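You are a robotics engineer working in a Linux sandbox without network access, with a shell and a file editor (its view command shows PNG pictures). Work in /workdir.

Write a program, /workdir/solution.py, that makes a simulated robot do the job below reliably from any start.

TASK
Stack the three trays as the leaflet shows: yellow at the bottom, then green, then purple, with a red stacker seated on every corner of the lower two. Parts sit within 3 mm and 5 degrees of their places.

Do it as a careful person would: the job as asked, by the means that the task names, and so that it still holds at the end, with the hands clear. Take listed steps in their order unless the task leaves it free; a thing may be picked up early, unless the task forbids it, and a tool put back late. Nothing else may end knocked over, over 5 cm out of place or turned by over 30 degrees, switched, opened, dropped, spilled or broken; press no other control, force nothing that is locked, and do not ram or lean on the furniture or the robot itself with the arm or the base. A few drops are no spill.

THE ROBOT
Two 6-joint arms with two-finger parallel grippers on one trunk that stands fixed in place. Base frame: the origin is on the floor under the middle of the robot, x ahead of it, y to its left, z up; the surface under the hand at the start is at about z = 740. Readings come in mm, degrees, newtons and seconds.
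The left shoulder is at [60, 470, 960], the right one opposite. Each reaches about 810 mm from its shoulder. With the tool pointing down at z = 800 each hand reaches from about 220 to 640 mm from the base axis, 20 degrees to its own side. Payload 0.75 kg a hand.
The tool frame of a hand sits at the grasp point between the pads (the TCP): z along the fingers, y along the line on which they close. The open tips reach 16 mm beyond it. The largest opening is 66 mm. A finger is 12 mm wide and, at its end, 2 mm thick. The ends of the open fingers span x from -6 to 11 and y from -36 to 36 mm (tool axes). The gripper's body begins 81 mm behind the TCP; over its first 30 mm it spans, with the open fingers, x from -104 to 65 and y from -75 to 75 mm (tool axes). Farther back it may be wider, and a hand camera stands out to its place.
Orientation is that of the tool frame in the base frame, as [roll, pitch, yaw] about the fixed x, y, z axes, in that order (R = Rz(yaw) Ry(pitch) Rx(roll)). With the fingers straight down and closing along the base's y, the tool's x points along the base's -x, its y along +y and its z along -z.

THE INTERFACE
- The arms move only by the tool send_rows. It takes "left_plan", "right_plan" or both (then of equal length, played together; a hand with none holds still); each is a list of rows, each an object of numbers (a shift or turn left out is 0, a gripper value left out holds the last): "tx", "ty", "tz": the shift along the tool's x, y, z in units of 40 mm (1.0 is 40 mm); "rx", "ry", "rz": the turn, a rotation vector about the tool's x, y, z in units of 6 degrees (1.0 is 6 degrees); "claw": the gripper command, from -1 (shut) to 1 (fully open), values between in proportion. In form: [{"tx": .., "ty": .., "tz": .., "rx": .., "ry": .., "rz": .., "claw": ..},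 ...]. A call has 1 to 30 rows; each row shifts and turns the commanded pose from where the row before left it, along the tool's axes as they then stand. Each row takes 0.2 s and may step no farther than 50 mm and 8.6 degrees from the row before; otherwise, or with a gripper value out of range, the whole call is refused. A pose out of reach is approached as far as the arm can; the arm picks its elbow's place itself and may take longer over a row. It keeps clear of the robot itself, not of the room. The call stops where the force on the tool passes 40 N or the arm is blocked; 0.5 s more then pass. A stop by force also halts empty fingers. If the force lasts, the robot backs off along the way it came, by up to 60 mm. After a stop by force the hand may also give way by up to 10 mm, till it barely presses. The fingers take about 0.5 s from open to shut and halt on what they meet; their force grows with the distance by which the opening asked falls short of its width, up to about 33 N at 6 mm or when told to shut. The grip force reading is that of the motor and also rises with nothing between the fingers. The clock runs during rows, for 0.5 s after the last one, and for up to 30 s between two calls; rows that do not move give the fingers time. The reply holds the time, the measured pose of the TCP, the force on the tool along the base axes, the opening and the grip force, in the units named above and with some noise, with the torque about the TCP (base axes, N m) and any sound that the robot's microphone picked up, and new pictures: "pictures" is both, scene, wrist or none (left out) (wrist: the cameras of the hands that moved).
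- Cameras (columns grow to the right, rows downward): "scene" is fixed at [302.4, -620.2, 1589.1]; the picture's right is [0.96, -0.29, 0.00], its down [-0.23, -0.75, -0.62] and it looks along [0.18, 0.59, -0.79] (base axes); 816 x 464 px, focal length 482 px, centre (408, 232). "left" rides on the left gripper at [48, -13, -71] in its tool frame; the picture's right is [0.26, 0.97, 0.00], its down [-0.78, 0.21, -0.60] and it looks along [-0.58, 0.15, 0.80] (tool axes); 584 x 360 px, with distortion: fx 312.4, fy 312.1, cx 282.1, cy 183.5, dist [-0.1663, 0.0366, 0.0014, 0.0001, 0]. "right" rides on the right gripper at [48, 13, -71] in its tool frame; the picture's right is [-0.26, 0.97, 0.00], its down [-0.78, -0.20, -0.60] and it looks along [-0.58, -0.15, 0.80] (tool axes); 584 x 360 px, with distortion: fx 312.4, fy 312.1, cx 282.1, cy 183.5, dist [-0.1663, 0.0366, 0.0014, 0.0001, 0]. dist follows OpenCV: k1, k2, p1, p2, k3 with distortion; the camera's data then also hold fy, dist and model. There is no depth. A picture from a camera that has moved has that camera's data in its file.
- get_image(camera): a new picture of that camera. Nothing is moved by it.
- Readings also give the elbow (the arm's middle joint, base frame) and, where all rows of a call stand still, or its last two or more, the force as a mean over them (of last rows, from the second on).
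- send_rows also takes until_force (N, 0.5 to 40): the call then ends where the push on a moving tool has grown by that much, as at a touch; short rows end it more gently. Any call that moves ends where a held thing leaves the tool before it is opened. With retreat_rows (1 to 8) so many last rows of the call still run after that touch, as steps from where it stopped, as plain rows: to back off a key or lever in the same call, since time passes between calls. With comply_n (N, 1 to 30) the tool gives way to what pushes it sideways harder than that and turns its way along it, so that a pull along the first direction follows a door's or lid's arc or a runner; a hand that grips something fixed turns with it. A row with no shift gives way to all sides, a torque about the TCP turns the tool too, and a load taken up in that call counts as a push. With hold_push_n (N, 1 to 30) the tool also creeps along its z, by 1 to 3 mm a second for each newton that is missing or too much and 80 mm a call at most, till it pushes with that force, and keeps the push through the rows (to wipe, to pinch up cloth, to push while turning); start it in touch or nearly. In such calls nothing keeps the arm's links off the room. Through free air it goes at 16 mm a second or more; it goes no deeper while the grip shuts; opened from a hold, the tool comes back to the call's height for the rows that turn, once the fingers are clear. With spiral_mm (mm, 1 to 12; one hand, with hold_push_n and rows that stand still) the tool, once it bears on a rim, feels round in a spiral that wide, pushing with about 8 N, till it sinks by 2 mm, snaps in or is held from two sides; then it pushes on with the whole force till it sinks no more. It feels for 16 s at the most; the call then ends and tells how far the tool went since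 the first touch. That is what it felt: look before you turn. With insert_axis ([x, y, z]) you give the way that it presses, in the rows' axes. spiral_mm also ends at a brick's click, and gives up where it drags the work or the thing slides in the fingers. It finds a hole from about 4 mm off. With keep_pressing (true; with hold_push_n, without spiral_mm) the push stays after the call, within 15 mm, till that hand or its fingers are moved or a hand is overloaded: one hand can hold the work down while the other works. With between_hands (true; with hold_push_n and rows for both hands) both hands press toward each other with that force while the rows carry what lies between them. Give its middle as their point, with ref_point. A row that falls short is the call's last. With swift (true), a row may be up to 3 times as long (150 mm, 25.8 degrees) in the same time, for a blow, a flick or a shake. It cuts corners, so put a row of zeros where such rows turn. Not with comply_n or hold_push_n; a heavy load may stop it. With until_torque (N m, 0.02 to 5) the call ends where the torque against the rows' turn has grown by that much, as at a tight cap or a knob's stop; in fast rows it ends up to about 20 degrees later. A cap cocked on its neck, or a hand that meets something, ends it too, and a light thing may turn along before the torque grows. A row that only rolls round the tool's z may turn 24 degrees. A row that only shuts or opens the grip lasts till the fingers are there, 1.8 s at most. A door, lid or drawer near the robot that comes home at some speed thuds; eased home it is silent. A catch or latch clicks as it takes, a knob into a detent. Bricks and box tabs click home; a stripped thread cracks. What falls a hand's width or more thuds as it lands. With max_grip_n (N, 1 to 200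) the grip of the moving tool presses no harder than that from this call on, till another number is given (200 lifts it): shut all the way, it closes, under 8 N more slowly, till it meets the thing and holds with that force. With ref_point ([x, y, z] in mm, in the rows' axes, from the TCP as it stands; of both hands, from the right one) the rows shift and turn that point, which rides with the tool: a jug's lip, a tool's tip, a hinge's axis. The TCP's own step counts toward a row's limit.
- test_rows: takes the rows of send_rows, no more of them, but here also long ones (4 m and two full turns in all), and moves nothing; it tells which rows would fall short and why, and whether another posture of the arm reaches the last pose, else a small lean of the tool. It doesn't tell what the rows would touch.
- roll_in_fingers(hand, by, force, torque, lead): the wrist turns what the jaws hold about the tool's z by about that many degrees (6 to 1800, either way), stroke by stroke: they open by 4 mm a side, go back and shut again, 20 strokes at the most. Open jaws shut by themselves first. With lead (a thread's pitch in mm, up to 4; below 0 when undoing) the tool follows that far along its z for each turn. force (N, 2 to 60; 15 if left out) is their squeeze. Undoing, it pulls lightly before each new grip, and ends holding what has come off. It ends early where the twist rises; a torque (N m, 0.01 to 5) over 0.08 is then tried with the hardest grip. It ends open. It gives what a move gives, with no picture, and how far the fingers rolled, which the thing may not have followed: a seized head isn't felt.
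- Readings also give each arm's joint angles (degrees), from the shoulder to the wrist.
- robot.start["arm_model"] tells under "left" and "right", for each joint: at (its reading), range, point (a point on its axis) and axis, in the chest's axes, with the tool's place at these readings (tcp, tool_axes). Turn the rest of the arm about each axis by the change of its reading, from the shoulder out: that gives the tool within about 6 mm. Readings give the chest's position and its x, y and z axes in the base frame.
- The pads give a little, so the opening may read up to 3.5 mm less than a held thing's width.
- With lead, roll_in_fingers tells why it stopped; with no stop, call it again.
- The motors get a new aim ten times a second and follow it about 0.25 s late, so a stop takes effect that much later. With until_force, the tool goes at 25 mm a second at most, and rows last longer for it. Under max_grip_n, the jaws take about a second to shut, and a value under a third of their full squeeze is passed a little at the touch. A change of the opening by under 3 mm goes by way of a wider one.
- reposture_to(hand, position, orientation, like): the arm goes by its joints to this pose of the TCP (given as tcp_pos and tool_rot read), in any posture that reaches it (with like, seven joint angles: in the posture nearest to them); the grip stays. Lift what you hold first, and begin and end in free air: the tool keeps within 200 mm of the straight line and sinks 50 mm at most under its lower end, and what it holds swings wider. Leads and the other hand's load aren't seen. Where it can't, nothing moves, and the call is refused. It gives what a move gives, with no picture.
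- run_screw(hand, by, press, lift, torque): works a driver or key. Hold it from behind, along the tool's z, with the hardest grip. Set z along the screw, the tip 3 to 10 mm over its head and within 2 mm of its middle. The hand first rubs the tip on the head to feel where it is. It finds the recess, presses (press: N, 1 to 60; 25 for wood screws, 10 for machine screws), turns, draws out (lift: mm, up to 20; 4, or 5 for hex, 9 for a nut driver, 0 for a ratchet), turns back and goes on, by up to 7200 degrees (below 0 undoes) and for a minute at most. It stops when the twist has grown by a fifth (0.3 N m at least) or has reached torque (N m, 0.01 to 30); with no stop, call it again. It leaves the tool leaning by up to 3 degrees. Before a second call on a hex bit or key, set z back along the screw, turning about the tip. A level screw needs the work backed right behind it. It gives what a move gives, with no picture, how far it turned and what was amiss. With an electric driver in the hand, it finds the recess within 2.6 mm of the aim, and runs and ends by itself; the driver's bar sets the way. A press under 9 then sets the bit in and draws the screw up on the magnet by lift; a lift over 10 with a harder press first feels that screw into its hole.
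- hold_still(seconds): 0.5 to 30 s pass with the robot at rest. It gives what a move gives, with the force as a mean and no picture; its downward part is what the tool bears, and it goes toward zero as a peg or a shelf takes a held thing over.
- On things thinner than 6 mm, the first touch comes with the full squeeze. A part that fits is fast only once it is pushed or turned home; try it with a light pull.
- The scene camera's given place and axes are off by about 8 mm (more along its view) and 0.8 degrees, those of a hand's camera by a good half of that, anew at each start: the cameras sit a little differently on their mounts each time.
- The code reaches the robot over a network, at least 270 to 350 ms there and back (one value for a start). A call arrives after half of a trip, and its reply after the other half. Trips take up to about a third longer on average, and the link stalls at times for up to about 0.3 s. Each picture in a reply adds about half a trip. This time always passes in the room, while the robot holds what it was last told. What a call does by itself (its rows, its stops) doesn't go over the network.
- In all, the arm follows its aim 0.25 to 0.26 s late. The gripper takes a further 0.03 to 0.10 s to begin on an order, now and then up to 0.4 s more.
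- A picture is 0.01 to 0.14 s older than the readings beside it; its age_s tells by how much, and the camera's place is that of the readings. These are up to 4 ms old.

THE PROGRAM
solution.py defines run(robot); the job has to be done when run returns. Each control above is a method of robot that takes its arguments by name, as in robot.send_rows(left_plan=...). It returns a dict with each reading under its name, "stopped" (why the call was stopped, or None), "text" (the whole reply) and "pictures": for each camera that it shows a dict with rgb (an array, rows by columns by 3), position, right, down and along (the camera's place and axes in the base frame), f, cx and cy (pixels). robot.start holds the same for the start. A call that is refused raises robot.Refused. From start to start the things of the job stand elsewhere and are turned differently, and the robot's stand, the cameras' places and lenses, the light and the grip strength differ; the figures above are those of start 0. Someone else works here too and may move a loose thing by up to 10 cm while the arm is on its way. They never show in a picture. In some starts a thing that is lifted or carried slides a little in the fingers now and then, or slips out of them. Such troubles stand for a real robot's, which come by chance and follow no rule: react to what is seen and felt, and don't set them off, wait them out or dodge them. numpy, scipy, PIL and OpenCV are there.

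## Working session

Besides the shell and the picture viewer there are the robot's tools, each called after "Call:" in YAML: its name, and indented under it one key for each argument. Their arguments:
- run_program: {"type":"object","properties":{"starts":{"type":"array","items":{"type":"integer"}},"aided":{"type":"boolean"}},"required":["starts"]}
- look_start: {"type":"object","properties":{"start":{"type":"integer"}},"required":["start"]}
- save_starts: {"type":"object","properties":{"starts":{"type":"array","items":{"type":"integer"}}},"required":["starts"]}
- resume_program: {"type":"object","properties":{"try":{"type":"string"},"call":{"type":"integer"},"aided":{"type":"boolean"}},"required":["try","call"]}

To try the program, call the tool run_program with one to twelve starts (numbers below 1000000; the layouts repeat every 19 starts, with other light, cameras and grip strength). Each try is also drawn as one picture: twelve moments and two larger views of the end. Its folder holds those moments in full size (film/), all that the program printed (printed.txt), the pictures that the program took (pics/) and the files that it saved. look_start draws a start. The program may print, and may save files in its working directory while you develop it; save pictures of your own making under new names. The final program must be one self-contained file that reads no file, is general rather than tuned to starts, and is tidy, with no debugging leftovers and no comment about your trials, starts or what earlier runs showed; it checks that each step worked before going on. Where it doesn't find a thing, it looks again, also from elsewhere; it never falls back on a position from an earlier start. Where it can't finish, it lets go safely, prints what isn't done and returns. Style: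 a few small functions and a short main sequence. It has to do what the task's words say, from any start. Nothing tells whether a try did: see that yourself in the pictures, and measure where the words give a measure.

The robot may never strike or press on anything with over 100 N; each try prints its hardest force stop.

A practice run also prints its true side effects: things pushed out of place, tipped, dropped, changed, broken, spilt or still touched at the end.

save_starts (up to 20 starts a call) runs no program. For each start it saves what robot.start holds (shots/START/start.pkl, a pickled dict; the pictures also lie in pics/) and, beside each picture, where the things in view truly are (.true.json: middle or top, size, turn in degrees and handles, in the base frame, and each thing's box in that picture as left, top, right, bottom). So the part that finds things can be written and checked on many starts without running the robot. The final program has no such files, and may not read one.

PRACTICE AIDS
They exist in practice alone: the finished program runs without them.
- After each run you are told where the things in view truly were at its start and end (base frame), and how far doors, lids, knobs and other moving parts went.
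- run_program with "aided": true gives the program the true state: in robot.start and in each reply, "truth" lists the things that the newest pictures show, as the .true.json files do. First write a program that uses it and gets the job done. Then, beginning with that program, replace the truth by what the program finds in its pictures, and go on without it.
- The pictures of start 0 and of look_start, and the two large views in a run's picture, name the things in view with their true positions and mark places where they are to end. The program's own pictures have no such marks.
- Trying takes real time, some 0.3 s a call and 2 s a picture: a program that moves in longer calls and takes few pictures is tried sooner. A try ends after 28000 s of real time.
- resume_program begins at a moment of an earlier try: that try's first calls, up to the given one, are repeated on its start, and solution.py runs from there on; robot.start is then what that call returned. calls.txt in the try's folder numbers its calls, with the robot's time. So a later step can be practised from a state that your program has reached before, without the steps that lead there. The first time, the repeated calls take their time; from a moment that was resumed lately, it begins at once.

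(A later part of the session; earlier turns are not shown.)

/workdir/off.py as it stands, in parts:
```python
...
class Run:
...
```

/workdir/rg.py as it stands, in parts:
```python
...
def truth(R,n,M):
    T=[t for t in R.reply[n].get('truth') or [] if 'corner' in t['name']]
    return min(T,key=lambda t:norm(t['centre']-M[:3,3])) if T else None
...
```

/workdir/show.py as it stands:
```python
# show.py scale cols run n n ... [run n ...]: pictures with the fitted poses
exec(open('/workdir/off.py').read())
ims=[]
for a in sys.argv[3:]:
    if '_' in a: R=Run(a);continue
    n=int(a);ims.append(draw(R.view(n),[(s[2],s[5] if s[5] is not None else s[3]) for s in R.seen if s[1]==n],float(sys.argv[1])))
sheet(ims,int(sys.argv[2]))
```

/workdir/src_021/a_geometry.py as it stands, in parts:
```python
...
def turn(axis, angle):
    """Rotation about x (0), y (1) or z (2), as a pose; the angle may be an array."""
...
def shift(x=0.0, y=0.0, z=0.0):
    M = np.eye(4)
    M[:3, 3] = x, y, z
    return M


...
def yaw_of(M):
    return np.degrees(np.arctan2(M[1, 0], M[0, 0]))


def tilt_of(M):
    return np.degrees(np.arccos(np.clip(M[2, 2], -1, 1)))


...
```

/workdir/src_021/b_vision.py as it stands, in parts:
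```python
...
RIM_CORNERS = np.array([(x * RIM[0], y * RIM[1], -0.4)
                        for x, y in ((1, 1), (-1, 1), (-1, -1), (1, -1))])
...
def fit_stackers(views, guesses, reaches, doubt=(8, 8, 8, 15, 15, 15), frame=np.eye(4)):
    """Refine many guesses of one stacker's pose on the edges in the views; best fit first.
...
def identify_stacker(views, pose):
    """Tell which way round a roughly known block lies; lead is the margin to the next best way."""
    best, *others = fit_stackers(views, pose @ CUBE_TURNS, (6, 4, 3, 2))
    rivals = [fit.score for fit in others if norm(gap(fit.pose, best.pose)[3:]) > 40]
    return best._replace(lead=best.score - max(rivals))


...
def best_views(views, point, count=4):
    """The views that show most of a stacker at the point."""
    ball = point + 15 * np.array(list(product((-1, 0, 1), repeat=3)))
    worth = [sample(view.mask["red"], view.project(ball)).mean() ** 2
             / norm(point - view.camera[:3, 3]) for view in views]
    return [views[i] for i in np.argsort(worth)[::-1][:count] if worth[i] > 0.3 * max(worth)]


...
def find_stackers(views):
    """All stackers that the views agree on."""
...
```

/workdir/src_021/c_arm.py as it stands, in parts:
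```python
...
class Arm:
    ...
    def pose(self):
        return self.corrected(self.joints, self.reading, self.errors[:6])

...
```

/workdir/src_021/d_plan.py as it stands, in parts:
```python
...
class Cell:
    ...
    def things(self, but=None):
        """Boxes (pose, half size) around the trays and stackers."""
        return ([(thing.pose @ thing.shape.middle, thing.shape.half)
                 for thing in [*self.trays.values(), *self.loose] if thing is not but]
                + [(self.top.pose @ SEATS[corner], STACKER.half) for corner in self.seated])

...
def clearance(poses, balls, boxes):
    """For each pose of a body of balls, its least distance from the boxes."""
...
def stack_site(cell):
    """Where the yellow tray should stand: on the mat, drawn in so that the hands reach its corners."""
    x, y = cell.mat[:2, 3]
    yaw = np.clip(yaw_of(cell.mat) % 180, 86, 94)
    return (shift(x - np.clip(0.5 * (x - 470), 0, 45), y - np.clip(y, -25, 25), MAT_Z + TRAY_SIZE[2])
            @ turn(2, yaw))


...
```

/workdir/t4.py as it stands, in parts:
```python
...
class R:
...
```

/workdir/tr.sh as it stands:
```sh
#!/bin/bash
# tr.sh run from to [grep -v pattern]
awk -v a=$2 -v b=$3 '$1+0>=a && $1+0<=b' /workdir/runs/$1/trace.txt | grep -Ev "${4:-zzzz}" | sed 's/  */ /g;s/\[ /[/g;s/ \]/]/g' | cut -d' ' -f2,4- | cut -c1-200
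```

View /workdir/runs/021_start25/film.png

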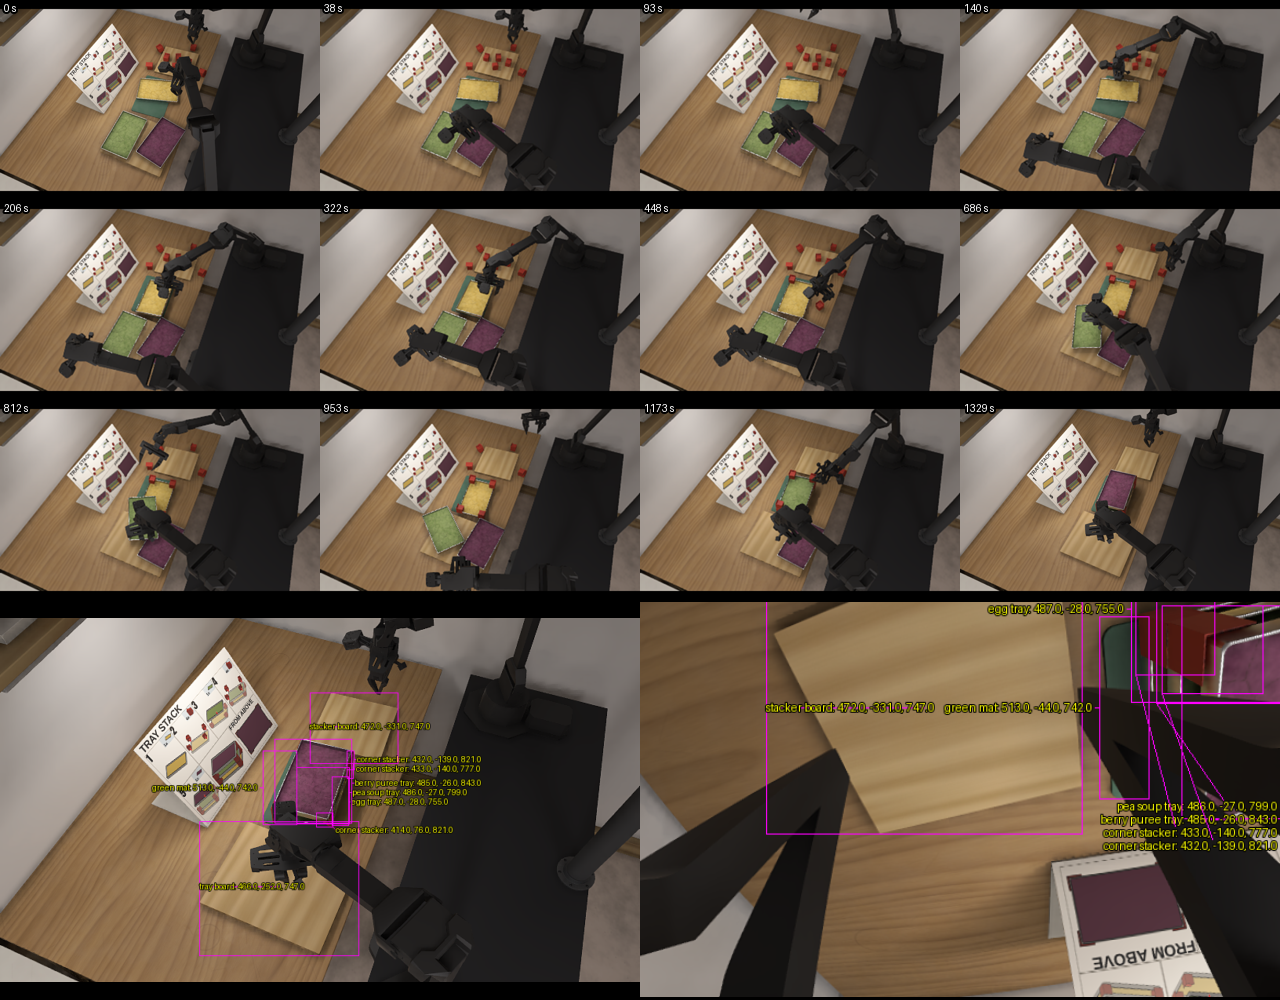

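```bash
cd /workdir && ./tr.sh 021_start25 85 112 'found|step' ; echo ...; ./tr.sh 021_start25 306 330 'found|sits'; echo ...; ./tr.sh 021_start25 355 440 'found|sits|travel right|step|line'; python3 show.py 1 3 021_start25 105 107 321 429 021_start36 181 183
```

```text
85 seen yellow tray [498.3 -19.5 779.9] y-86.4 t8.4 [5.3 3.5 14.9 1.7 8.3 -0.2] sides 4 sup 1.00 | err [5.8 -2.3 -0.] y-86.0 t9
85 PICK right yellow tray [498.3 -19.5 779.9] y-86.4 t8.4 tool [426.4 -24.5 797.1] y-87.5 t166.9 to [493. -23. 765.] y-86.0 t0.0 True
86 travel right [45 52 46 13 82 -50] [0.2 0.4 2.4 0.6 -0.3 0.2]
87 seen yellow tray [498.4 -18.5 780.7] y-86.3 t8.4 [0.1 1.1 0.8 0.1 -0.1 0.1] sides 3 sup 0.97 | err [5.9 -1.2 0.8] y-86.0 t9
88 line [-1.8 -2. -5.9 -0.4 0.4 0.1] lead [0.2 -0.1 -0.8 0.1 0.1 0.5]
90 line [0.9 1. 2.1 0.5 -0.3 -0.] lead [0.2 -0. -1.5 0.2 0.1 0.8]
91 sink 0.8 lead [0.2 -0.1 -1.4 0.2 0.4 0.3]
92 fingers 0 2.9
93 line [-1.4 -1.4 -0. 0.1 0.1 -0.2] lead [0.2 -2.7 -2.8 -0.2 1.2 0.4]
93 SET_DOWN
94 travel right [49 50 60 6 64 -48] [-1.6 -1.2 -2.2 -0.1 0.2 -0.]
95 line [1. 1. 6.9 0.2 -0.6 0.1] lead [0.1 0.2 -1.2 0.1 -0.2 -0.3]
100 sink 15.3 lead [0.3 1.2 -0.6 -0.2 0.3 -0.4]
101 TEXT right hand out of reach, approached as far as the arm can: row 1 (row 1: the arm can't take that pose from this posture; short by 0.0 mm and 3.0 degrees)
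102 fingers 12 11.7
103 line [0.2 1.2 0.9 0. -0.2 -0.] lead [-0.2 -2.9 -0.6 0.1 0. 0.]
103 set_down ok
104 travel right [54 42 47 -24 77 -127] [-0.8 -0.2 0.3 0.2 -0. -0.1]
105 seen yellow tray [497.7 -20.5 773.7] y-86.3 t2.3 [4.7 2.5 8.7 2.3 0.3 -0.3] sides 4 sup 0.90 | err [4.7 -2.1 -6.3] y-86.0 t9
105 PICK right yellow tray [497.7 -20.5 773.7] y-86.3 t2.3 tool [424.1 -23. 779.9] y-86.3 t177.7 to [493. -23. 765.] y-86.0 t0.0 True
106 travel right [50 52 48 2 78 -44] [-2.2 -1.4 -4. -0.7 0.4 -0.2]
107 SETBACK the yellow tray is not where it should be
107 seen yellow tray None sides 2 sup 0.47 
107 RECOVER
112 fingers 66.0 66.0
...
306 STIR [0.4 -2. 2.9 -0.4 0.6 -0.] 2.5
307 fingers 50 50.4
308 line [-0.6 -0. -1.5 0.2 -0.1 0.] lead [-0.2 -2.9 -0.3 0.1 0.6 0.1]
309 seen yellow tray [493.3 -29. 765.] y-85.4 t0.3 [0.2 -0.3 0.2 0.1 -0. 0.2] sides 2 sup 1.00 | err [6.3 -2. -0.] y-85.0 t0
309 seat_stacker ok
310 travel right [20 9 113 78 34 115] [0.4 -0. 2.2 0.3 -0.3 -0.]
311 seen yellow tray [492.2 -29.7 764.7] y-85.2 t0.5 [-3.5 -0.9 -0.1 -0.3 0.6 0.5] sides 4 sup 0.98 | err [5.1 -2.7 -0.3] y-85.0 t0
311 PICK left green tray [560.3 246.2 775.6] y88.6 t0.6 tool [486.7 250. 783.7] y88.8 t163.6 to [495.7 -28.8 808.8] y94.3 t0.0 True
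312 travel left [-19 29 92 -19 56 83] [1.4 -0.6 -1.2 -0.1 0. 0.]
313 seen green tray [562. 248.9 776.2] y88.6 t0.4 [1.7 2.7 0.6 0. -0.3 -0.] sides 3 sup 0.87 | err [8. -1.2 1.2] y-91.0 t0
314 line [0.7 -0.3 -1.5 0.1 0.1 0.2] lead [-0.1 -0.4 0.4 -0.5 -0.4 0.6]
315 line [-1.2 0.7 -1.2 0. 0.2 0.1] lead [-0.1 -0.1 0. -0.4 -0.1 0.6]
317 sink 1.8 lead [-0.1 0.5 0. -0.1 -0.1 0.1]
318 fingers 0 2.6
319 line [-0.8 -0.3 -3.9 0.1 0.3 0.] lead [-0.1 -3.3 -0.8 0.2 0.3 -0.3]
319 SEAT_TRAY
320 travel right [20 9 113 78 34 115] [0.5 -0.2 -2.7 -0. 0.5 -0.2]
321 seen yellow tray [492.2 -29.6 765.3] y-85.3 t0.5 [-3.5 -0.8 0.5 -0.3 0.6 0.5] sides 4 sup 0.99 | err [5.1 -2.7 0.3] y-85.0 t0
322 STOPPED stopped in row 10 (left hand): the held thing left the tool; the commanded pose is now the measured one
323 SETBACK stopped in row 10 (left hand): the held thing left the tool; the commanded pose is now the measured one
323 RECOVER
328 fingers 12 12.1
329 line [1.4 -0.1 1.5 -0.1 -0.1 0.5] lead [0.1 -2.7 -0.5 -0. -0.1 0.2]
329 recover ok
329 SURVEY
330 travel left [-25 5 100 0 75 56] [-0.6 0.6 1.5 -0.2 -0.1 -0.3]
...
355 travel left [-42 34 60 30 78 84] [0.7 0.1 -0.6 0.1 -0.2 0.1]
357 travel left [-30 22 77 26 75 76] [2.5 -2.6 0.6 -0.1 -0.1 -0.]
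359 travel left [-31 -2 106 8 82 51] [-1.2 1. 2.9 -0.1 -0.4 -0.1]
361 travel left [-10 -11 116 7 83 42] [0. -1.4 1.6 0. -0.3 -0.1]
363 travel left [-11 18 81 20 76 76] [-1.4 0.9 -2.8 0.1 0. -0.1]
366 mat [516. -48. 745.] y94.0 t0.0 {0, 1, 2, 3}
366 purple tray [365.8 222. 775.4] y83.2 t0.1
366 green tray [560.3 207.4 801.3] y110.8 t11.2
366 yellow tray [495.7 -28.8 764.8] y-85.7 t0.2
366 stacker [619. -397.9 768.1] y55.7 t18.7
366 stacker [417.5 -497.3 761.] y-179.5 t1.6
366 stacker [629.4 -238. 756.9] y1.7 t89.6
366 stacker [302.6 -305.3 757.1] y-162.7 t90.8
366 CLEAR_TRAY
366 PICK left green tray [560.3 207.4 801.3] y110.8 t11.2 tool [493. 181.6 817.7] y110.8 t168.8 to [587. 220.9 775.] y138.7 t0.0 True
367 travel left [-28 37 70 -12 73 45] [1.6 -1.7 -1.2 0.1 -0.3 0.1]
368 seen green tray [559.3 208.1 801.2] y110.8 t11.1 [-1. 0.7 -0.1 0.1 0.1 -0.] sides 3 sup 1.00 | err [6.5 -2.6 0.4] y-69.0 t11
372 sink 2.0 lead [-0.2 0.4 -0.1 -0.1 0.2 -0.]
373 fingers 0 2.6
374 SET_DOWN
375 travel left [-33 54 50 0 76 9] [0.3 -0.4 -1.1 -0.3 0.1 -0.1]
377 sink 1.0 lead [-0.1 -0.4 -0.5 0.2 0.1 -0.2]
378 fingers 12 11.7
379 set_down ok
380 travel left [-14 40 47 -28 87 -79] [0.9 -0.7 2.1 -0.1 -0.2 -0.4]
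381 seen green tray [585.5 220.8 776.1] y138.1 t0.2 [-1.6 -0. 1.1 -0.2 0.2 -0.5] sides 4 sup 1.00 | err [7.4 -4.2 1.1] y-42.0 t0
381 clear_tray ok
381 SURVEY
382 travel left [-25 5 100 0 75 -79] [1.1 -0.1 0.3 -0.1 -0.3 -0.]
405 travel left [-34 17 83 -25 72 -82] [-0. -0.8 0.9 0.2 -0.1 0.1]
407 travel left [-22 40 46 -24 76 -105] [-1.5 0. -0.1 0.2 -0. -0.2]
409 travel left [-13 37 50 -21 84 -98] [-1. 0.5 -0.4 0. -0. -0.3]
411 travel left [-16 12 90 -25 88 -59] [1.1 -1.2 1.8 -0.1 -0. 0.]
413 travel left [3 4 100 -21 89 -50] [0.3 -1.5 1.7 -0.1 -0.6 -0.3]
415 travel left [6 31 61 -27 87 -67] [2.4 0.5 -0.4 0.1 0.2 0.2]
416 mat [516. -48. 745.] y94.0 t0.0 {0, 1, 2, 3}
416 purple tray [364.3 222.1 775.5] y83.4 t0.1
416 green tray [586.1 220.6 775.8] y138.2 t0.4
416 yellow tray [492.1 -30.9 764.7] y-85.3 t0.5
416 stacker [629.2 -237.8 757.8] y45.0 t88.8
416 stacker [619.3 -397.8 768.2] y55.6 t19.4
416 stacker [302.2 -306.7 756.] y105.9 t90.3
416 stacker [417.6 -497.8 762.2] y-179.5 t1.9
418 seen yellow tray [492.6 -30.4 764.7] y-85.3 t0.5 [0.5 0.5 -0. -0.6 0.8 -0.] sides 4 sup 1.00 | err [5.6 -2.5 -0.3] y-85.0 t0
418 PICK left green tray [586.1 220.6 775.8] y138.2 t0.4 tool [535.4 167. 782.9] y138.1 t164.2 to [492.1 -30.9 808.7] y94.7 t0.0 True
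419 travel left [-31 36 80 -3 48 12] [0.2 0.3 -0.4 0. 0. -0.3]
420 seen green tray [585. 221.5 775.3] y138.3 t0.2 [-1.1 0.9 -0.5 -0.3 0.2 0.2] sides 3 sup 0.98 | err [6.9 -3.5 0.3] y-42.0 t0
424 sink 2.6 lead [-0.1 0.4 -0.7 -0.1 0.1 0.1]
425 fingers 0 2.6
426 SEAT_TRAY
427 travel left [-25 5 100 0 75 12] [-0.6 1.9 0.5 -0.3 -0.3 0.4]
429 seen yellow tray [492.7 -30.4 764.8] y-85.3 t0.4 [0.6 0.5 0.1 -0.6 0.7 0.] sides 4 sup 0.99 | err [5.7 -2.5 -0.2] y-85.0 t0
430 STOPPED stopped in row 11 (left hand): the held thing left the tool; the commanded pose is now the measured one
431 SETBACK stopped in row 11 (left hand): the held thing left the tool; the commanded pose is now the measured one
431 RECOVER
436 fingers 12 12.1
437 recover ok
437 SURVEY
438 travel left [-25 5 100 0 75 26] [1.2 -1.7 1.5 -0.3 -0.6 -0.]
```

View /workdir/v/a.png

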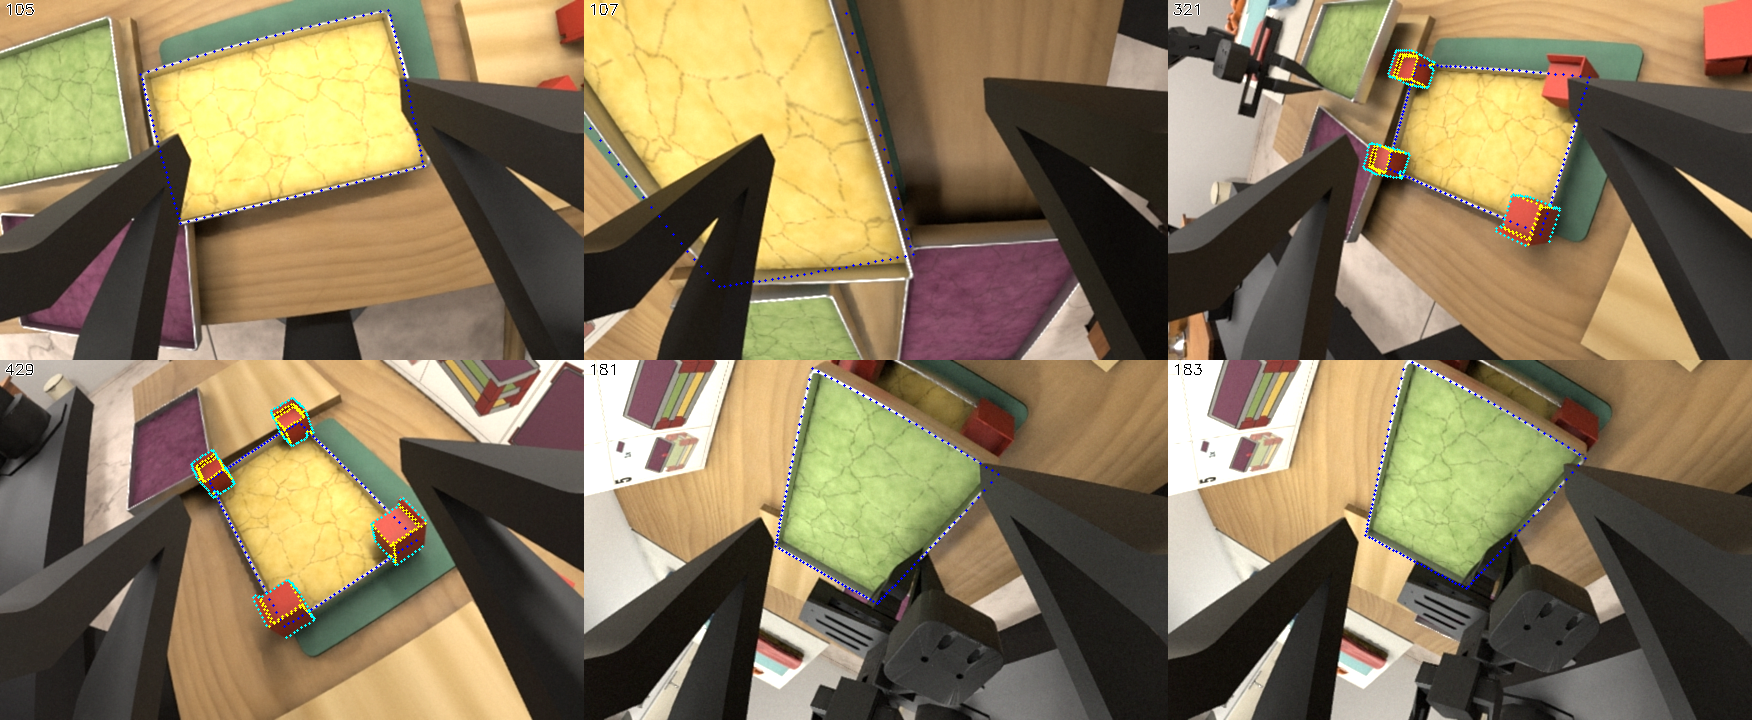

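```bash
cd /workdir && cat > t13.py <<'X'
exec(open('/workdir/off.py').read())
for d in sorted(sum((glob.glob('runs/'+a) for a in sys.argv[1:]),[])):
    try: R=Run(d[5:])
    except Exception: continue
    gf={s:[r[s+'_grip_force'] for r in R.reply.values() if 1.5<r[s+'_gripper_width']<4] for s in('left','right')}
    T=open(d+'/trace.txt').read()
    print(d[5:],{s:round(float(np.median(g)),1) for s,g in gf.items() if g},'tray picks',sum('PICK' in l and 'tray' in l for l in T.split('\n')),'stacker picks',sum('PICK' in l and 'stacker' in l for l in T.split('\n')))
    for n,r in R.reply.items():
        if r.get('stopped') and 'left the tool' in r['stopped']:
            s='left' if 'left hand' in r['stopped'] else 'right'
            k=n-1
            while k-1 in R.reply and R.reply[k-1][s+'_gripper_width']<8: k-=1
            p=lambda j:np.array(R.reply[j][s+'_tcp_pos'])
            print('   ',n,r['stopped'][11:18],s,'w',[R.reply[j][s+'_gripper_width'] for j in range(k,n+1) if j in R.reply][-4:],'t',round(r['clock']-R.reply[k]['clock'],1),'from pick',p(n)-p(k),'in call',p(n)-p(n-1))
X
python3 t13.py '01[5-9]*' '02*'
cat > t14.py <<'X'
exec(open('/workdir/t4.py').read().split("    out=[]")[0]+'''
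    S=stack_site(cell);edge=np.array([(*p,0) for i in range(4) for p in np.linspace(RIM_CORNERS[i-1],RIM_CORNERS[i],30)-[0,0,10]])
    b=[(shift(*t['centre'])@turn(2,t['yaw']),np.array([*t['size'][:2],200])/2) for t in T.values() if 'board' in t['name']]
    tall=lambda L:[(P,(h[0],h[1],h[2]+40*(h[0]>50))) for P,h in L]
    print(s,S[:2,3]-cell.mat[:2,3],'boards',clearance(S[None],edge,b),clearance(cell.mat[None],edge,b),'things',clearance(S[None],edge,tall(cell.things(cell.top))))
''')
X
python3 t14.py
```

```text
017_start1 {'right': 23.9} tray picks 1 stacker picks 4
017_start2 {'right': 33.3} tray picks 1 stacker picks 3
017_start5 {'left': 33.0} tray picks 1 stacker picks 4
017_start8 {} tray picks 0 stacker picks 4
018_start1 {'left': 24.0, 'right': 24.0} tray picks 3 stacker picks 7
    206 row 1 ( left w [2.8, 0.0, 0.0] t 2.8 from pick [ 2.4 -1.6 49.2] in call [ 0.5 -0.2  1.2]
018_start2 {'left': 32.9, 'right': 32.9} tray picks 2 stacker picks 8
018_start5 {'left': 33.1} tray picks 1 stacker picks 5
018_start8 {'left': 31.0} tray picks 1 stacker picks 8
    309 row 8 ( left w [2.7, 2.7, 2.7, 0.0] t 7.7 from pick [-49.6 -69.3 142.3] in call [-49.9 -69.6  97.4]
019_start1 {'left': 24.0} tray picks 0 stacker picks 0
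    102 row 2 ( left w [2.8, 2.8, 0.0, 0.0] t 5.6 from pick [ 0.4 -1.4 16.9] in call [0.4 0.  1.3]
019_start3 {'left': 33.0} tray picks 0 stacker picks 0
019_start8 {'left': 31.0} tray picks 0 stacker picks 0
020_start1 {'left': 24.0, 'right': 24.0} tray picks 4 stacker picks 16
    81 row 4 ( right w [4.8, 4.4, 5.6, 0.0] t 8.8 from pick [-6.2 -5.  93.5] in call [-4.9 -2.6 33.4]
020_start14 {'left': 33.0, 'right': 33.2} tray picks 4 stacker picks 16
020_start16 {'left': 32.8} tray picks 3 stacker picks 15
020_start2 {'left': 33.0, 'right': 32.9} tray picks 3 stacker picks 13
    200 row 7 ( left w [2.5, 2.5, 2.5, 0.0] t 6.8 from pick [-31.2 -54.7 131.3] in call [-31.7 -55.5  86.7]
020_start5 {'left': 33.1} tray picks 2 stacker picks 9
020_start8 {'left': 30.9} tray picks 2 stacker picks 15
021_start19 {'left': 24.1, 'right': 23.8} tray picks 3 stacker picks 12
021_start22 {'left': 23.8} tray picks 3 stacker picks 12
021_start23 {'left': 31.1, 'right': 30.8} tray picks 3 stacker picks 14
021_start25 {'left': 26.0, 'right': 26.1} tray picks 12 stacker picks 13
    322 row 10  left w [2.9, 2.9, 2.9, 0.0] t 7.2 from pick [ -15.1 -147.2   94.6] in call [ -14.6 -146.8   51.4]
    430 row 11  left w [2.9, 2.9, 2.9, 0.0] t 10.5 from pick [-84.3 -71.2 133.1] in call [  58.3 -214.1  -64.3]
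021_start26 {'left': 25.0, 'right': 25.1} tray picks 3 stacker picks 11
021_start28 {'left': 33.0} tray picks 3 stacker picks 12
021_start34 {'left': 26.0, 'right': 25.9} tray picks 3 stacker picks 15
021_start36 {'left': 33.0} tray picks 3 stacker picks 12
0 [-45.  23.] boards [34.] [50.] things [44.]
1 [-4. 15.] boards [60.] [45.] things [61.]
2 [-33.  25.] boards [13.] [35.] things [4.]
3 [-22. -25.] boards [32.] [54.] things [19.]
4 [-39.  18.] boards [17.] [35.] things [28.]
5 [  0. -25.] boards [41.] [65.] things [32.]
6 [-20.  25.] boards [17.] [41.] things [0.]
7 [-20.  25.] boards [48.] [40.] things [68.]
8 [  0. -25.] boards [50.] [47.] things [0.]
9 [-32. -25.] boards [34.] [65.] things [44.]
10 [-20.  25.] boards [90.] [65.] things [36.]
11 [-45.  25.] boards [64.] [36.] things [48.]
12 [-33. -15.] boards [29.] [40.] things [0.]
13 [-20. -25.] boards [40.] [45.] things [30.]
14 [-44.  19.] boards [28.] [43.] things [38.]
15 [-41.  25.] boards [24.] [44.] things [14.]
16 [-40. -15.] boards [41.] [37.] things [17.]
17 [  0. -24.] boards [54.] [58.] things [9.]
18 [-38. -25.] boards [23.] [44.] things [44.]
```

```bash
cd /workdir; ./tr.sh 021_start34 304 382 'found|sits|step|line|STIR' | cut -c1-170; ./tr.sh 021_start26 228 275 'travel|sits'| cut -c1-120 | head -20; grep -n "seen\|grip" runs/021_start34/trace.txt | awk '$2>=310 && $2<=335' | cut -c1-40
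```

```text
305 sink 2.2 lead [0.1 0.4 -0.4 -0.2 0.2 0.4]
306 fingers 50 50.2
307 set_down ok
307 PICK left stacker [365.7 -74.2 758.7] y51.0 t89.7 tool [357.5 -71.1 771.1] y160.9 t135.3 to [562.6 95.9 821.2] y-176.3 t0.0 True
308 travel right [25 5 100 0 75 -90] [2. 0.6 1.2 -0.1 -0.1 -0.]
309 travel left [-75 43 83 60 42 -99] [2.3 -0.5 -0.4 -0. -0. -0.1]
310 seen stacker [364.1 -73.9 756.8] y51.0 t89.9 [-1.6 0.3 -2. 0.3 -0.2 -0.2] sup 0.82 sc 51 | err [-6.9 1.1 -0.2] y-27.0 t90
313 fingers 0 33.3
315 grip [364.5 -73. 799.8] y-7.9 t89.4 [-1. -0.1 -1. 0.1 -0. 0.] ['0.76/61', '0.77/62', '0.77/63'] | err [-6.5 1. -0.2] y-23.0 t89
315 SEAT_STACKER
316 travel left [-52 37 82 54 46 90] [0.8 1.4 -0.3 0.2 0.3 0.2]
317 grip [517. 94.2 865.4] y-176.3 t0.3 [0.2 -0.2 -0. -0.1 -0. -0.] ['0.69/45', '0.70/47', '0.73/45'] | err [-6. 0.2 2.4] y-177.0 t0
317 seen green tray [504.2 -18.6 808.7] y92.5 t0.0 [-3. -3.3 -0. -0. 0. -1.2] sides 2 sup 0.92 | err [-3.8 0.4 -0.3] y-89.0 t0
319 grip [565. 90.9 835.4] y-178.4 t7.5 [-0.1 1.5 2.1 -4.7 4.9 -2.9] ['0.60/14', '0.67/29', '0.70/49'] | err [-4. -0.1 0.4] y-178.0 t1
319 seen green tray [504. -18.9 808.6] y92.4 t0.0 [-0.2 -0.3 -0. 0. 0. -0.] sides 2 sup 0.94 | err [-4. 0.1 -0.4] y-89.0 t0
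327 sink [0.5 1. 9.1 -0. -0.5 -0.3] lead [0. 0.2 -0.5 -0.4 0.2 0.3]
330 sink [1.9 -1.4 8.4 0.1 -0.8 -1.1] lead [-0.1 0.6 -0.2 -0.9 0.7 -0.1]
332 travel left [-52 41 73 45 55 103] [-1. 0.5 -2.2 0.2 0. 0.1]
333 grip [518.4 92.4 863.3] y-176.2 t0.3 [0.1 -0. -0.3 0. -0.1 -0.] ['0.67/39', '0.65/54', '0.72/57'] | err [-4.6 -0.6 0.3] y-176.0 t7
333 seen green tray [503.3 -18.8 808.6] y92.5 t0.0 [-3.9 -3.6 -0. -0. 0. -1.1] sides 2 sup 0.96 | err [-3.7 0.2 -0.4] y-88.0 t0
335 grip [562.4 90.7 838.7] y-177.8 t0.3 [-0. -0. 0.1 -0.1 0.1 0.1] ['0.67/43', '0.68/47', '0.83/64'] | err [-3.6 -1.3 -0.3] y-177.0 t6
335 seen green tray [503.3 -19.2 808.6] y92.5 t0.0 [-0.1 -0.4 -0. -0. 0. -0.] sides 2 sup 1.00 | err [-3.7 -0.2 -0.4] y-88.0 t0
337 sink [1.7 -0.6 9. -0. -0.3 -0.2] lead [0. 0.2 -0.2 -0.3 -0.1 0.1]
340 sink [1.1 -0.3 8.3 1.3 -0.3 -0.7] lead [-0.1 0.7 -0. -1.2 0.5 0.]
342 travel left [-52 41 73 45 55 103] [0.2 1.5 -5. 0.6 -0.1 0.1]
343 grip [519.8 93.8 860.3] y-176.1 t0.9 [0. -0. -0.1 0.1 0.2 -0.] ['0.69/45', '0.64/52', '0.72/63'] | err [-4.2 -1.2 0.3] y-175.0 t7
343 seen green tray [502.7 -17.9 808.6] y93.5 t0.0 [-4.5 -2.6 -0. -0. 0. -0.2] sides 2 sup 0.95 | err [-3.3 0.1 -0.4] y-87.0 t0
345 grip [559.7 91. 836.3] y-176.6 t0.5 [-0. 0. 0.2 0. -0.2 -0.] ['0.70/48', '0.68/57', '0.86/67'] | err [-4.3 -1. 0.3] y-176.0 t6
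345 seen green tray [502.3 -18.1 808.6] y93.4 t0.0 [-0.4 -0.2 -0. -0. 0. -0.] sides 2 sup 1.00 | err [-3.7 -0.1 -0.4] y-87.0 t0
349 sink [0.3 -0.3 11.4 0.7 -0.1 0.2] lead [-0. 0.3 -0.1 -0.6 0. 0.4]
352 sink [0.5 0.5 8.7 1.4 0. -0.1] lead [-0.2 0.7 0.1 -0.9 0.1 0.]
354 travel left [-51 41 73 45 55 103] [2.6 0.1 -2.5 0.1 -0.1 -0.1]
355 grip [522.2 91.8 862.9] y-176.4 t0.3 [0.1 -0. -0.2 -0. 0.2 0.] ['0.69/43', '0.69/46', '0.73/58'] | err [-3.8 -1.2 -0.1] y-176.0 t7
355 seen green tray [501.5 -17.4 808.6] y93.9 t0.0 [-5.7 -2.1 -0. -0. 0. 0.2] sides 2 sup 0.92 | err [-3.5 0.6 -0.4] y-87.0 t0
357 grip [558.1 93.5 836.] y-176.5 t0.5 [0.1 -0. -0.1 -0. 0.1 0.1] ['0.73/54', '0.69/60', '0.72/67'] | err [-3.9 -0.5 1.] y-176.0 t6
357 seen green tray [501.4 -17.8 808.6] y93.8 t0.0 [-0.1 -0.4 -0. 0. 0. -0.1] sides 2 sup 1.00 | err [-3.6 0.2 -0.4] y-87.0 t0
364 sink [1.7 0.4 9.2 1. -0.4 -0.5] lead [-0.2 0.1 -0.2 -0.6 0.1 0.]
367 sink [0.8 -0.5 8.7 1.6 -0.5 -0.5] lead [-0.2 0.5 0.3 -1.2 0.2 0.1]
368 SETBACK the stacker does not go onto the rim
368 RECOVER
373 SET_DOWN
374 travel left [-71 48 81 73 34 -104] [-1.2 -0. 1.5 0. -0.1 -0.1]
375 grip [364.5 -72.1 793.5] y31.9 t88.8 [1.5 -2.1 -2.3 7.4 1.4 3.5] ['0.42/-58', '0.54/-10', '0.76/18'] | err [-7.5 0.9 -1.5] y135.0 t93
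377 sink 1.2 lead [-0.1 -0.2 -0.9 -0.1 0.1 0.4]
378 fingers 50 50.2
379 set_down ok
380 fingers 50.2 50.2
381 recover ok
381 SURVEY
382 travel left [-25 5 100 0 75 -90] [0.6 -1.9 0.1 0.3 -0. -0.1]
228 fingers 66.0 66.0
229 line [0.5 1.1 0.1 0. -0.1 -0.] lead [-0.2 -2.8 -0.6 -0. 0. 0.2]
229 recover ok
229 SURVEY
263 found [484.1 -226.3 776.3] y-176.4 t2.1 sup 0.57 lead 21
263 found [543.1 -244.2 776.] y-125.8 t4.2 sup 0.54 lead 2
263 found [477.7 -399.8 777.3] y89.8 t1.2 sup 0.55 lead 45
263 found [531.2 -139. 823.2] y85.9 t0.9 sup 0.49 lead 22
269 mat [500. -44. 745.] y76.0 t0.0 {0}
269 purple tray [383.2 352.9 776.3] y100.3 t0.3
269 green tray [479.8 -24. 810.3] y85.0 t0.6
269 yellow tray [485.4 -20.7 765.9] y85.6 t0.3
269 stacker [484.1 -226.3 776.3] y-176.4 t2.1
269 stacker [477.7 -399.8 777.3] y89.8 t1.2
269 PICK right stacker [484.1 -226.3 776.3] y-176.4 t2.1 tool [484.9 -226.5 784.6] y-176.7 t167.7 to [345. 41. 761.5] y-
271 seen stacker [483.7 -227.7 776.9] y-175.8 t1.5 [-0.4 -1.5 0.7 -0.5 0.3 0.6] sup 0.73 sc 57 | err [-5.3 -2.7 0.9] y-1
272 line [0.7 1.5 -0.5 0.1 -0. 0.2] lead [-0.2 -0.4 -0.5 -0.4 -0.5 -0.]
273 line [1.2 0.2 -1.8 -0. -0.1 0.2] lead [-0.1 -0.4 -0.6 -0.4 -0.4 0.6]
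274 fingers 0 33.6
275 line [0. 0.5 -1. -0.1 0.3 0.3] lead [-0. -2.7 -0.5 -0.1 -0.1 0.2]
356: 310  577.3    seen stacker [364.1 -
361: 315  584.8    grip [364.5 -73.  799
364: 317  591.8    grip [517.   94.2 865
365: 317  591.8    seen green tray [504.
367: 319  595.0    grip [565.   90.9 835
368: 319  595.0    seen green tray [504.
382: 333  616.3    grip [518.4  92.4 863
383: 333  616.3    seen green tray [503.
385: 335  619.5    grip [562.4  90.7 838
386: 335  619.5    seen green tray [503.
```

```bash
cd /workdir && cat rg.py; cat > t15.py <<'X'
# survey regression: old/new locate_stacker
exec(open('/workdir/rg.py').read().split("if __name")[0])
def aligned(view, pose):
    seen = fit_stackers([view], [pose], (4, 3, 2), (1, 1, 1, 0.1, 0.1, 0.1))[0].pose
    view = copy(view)
    view.camera = shift(*(pose - seen)[:3, 3]) @ view.camera
    return view
def good(f,t):
    if t is None or norm(t['centre']-f.pose[:3,3])>22: return 'none'
    if abs(tilt_of(f.pose)-t['tilt'])>12: return 'TILT'
    if t['tilt']<40 and abs((yaw_of(f.pose)-t['yaw']+180)%360-180)>12: return 'YAW'
    return 'ok'
rows=[]
for d in sorted(sum((glob.glob('runs/'+a) for a in sys.argv[1:]),[])):
    R=Run(d[5:])
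    for r in [r for r in R.R if r[0]=='find'][:3]:
        vs=[R.view(n) for n in r[2]]
        for f in find_stackers(vs):
            bv=best_views(vs,f.pose[:3,3]);t=truth(R,bv[0].n,f.pose)
            g=identify_stacker([aligned(v,f.pose) for v in bv],f.pose)
            if t and abs(t['centre'][1]-0)<190 and t['centre'][2]>776.5: continue
            rows.append((d[6:],r[1],f.pose[:3,3].round(),t and t['tilt'],good(f,t),round(f.support,2),round(f.lead),good(g,t),round(g.support,2),round(g.lead)))
            if rows[-1][4]!='ok' or rows[-1][7]!='ok' or min(f.lead,g.lead)<5: print(*rows[-1])
ok=[r for r in rows if r[7]=='ok'];print(len(rows),np.percentile([[r[5],r[6],r[8],r[9]] for r in ok],[0,3,10,50],axis=0))
X
timeout 570 python3 t15.py '021*'
```

```text
# regression of check_grip / seen stacker over recorded runs
exec(open('/workdir/off.py').read())
def truth(R,n,M):
    T=[t for t in R.reply[n].get('truth') or [] if 'corner' in t['name']]
    return min(T,key=lambda t:norm(t['centre']-M[:3,3])) if T else None
if __name__=='__main__':
  E=[]
  for d in sorted(sum((glob.glob('runs/'+a) for a in sys.argv[1:]),[])):
    R=Run(d[5:])
    for s in R.seen:
        if s[2]!='grip': continue
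        v=R.view(s[1]);arm=v.arm;arm.grip=s[4]
        try: check_grip(arm,v)
        except Setback as e: print(d,s[1],'FAIL');continue
        t=truth(R,s[1],arm.held);g=gap(s[4],arm.grip)
        e=tilt_of(arm.held)-t['tilt'] if t else 0
        E.append(np.r_[g,e])
        if abs(e)>2 or abs(g[1])>1 or abs(g[2])>3.5: print(d,s[1],g,e)
  print(len(E),np.mean(E,0),np.std(E,0))
21_start22 64 [ 340. -265.  777.] 0 ok 0.66 1 ok 0.78 6
21_start25 147 [ 418. -497.  761.] 0 ok 0.68 4 ok 0.67 9
21_start25 364 [ 299. -308.  752.] 90 TILT 0.47 32 TILT 0.49 39
21_start26 64 [ 866. -174.  816.] 0 none 0.61 7 none 0.63 7
21_start26 263 [ 543. -244.  776.] 0 ok 0.54 2 ok 0.71 62
96 [[ 0.5   1.    0.59  6.  ]
 [ 0.54  7.95  0.69 22.  ]
 [ 0.57 27.    0.72 39.  ]
 [ 0.68 53.    0.78 64.  ]]
```

```bash
cd /workdir && python3 show.py 1.3 2 021_start34 317 319 335 375
```

```text
(no output)
```

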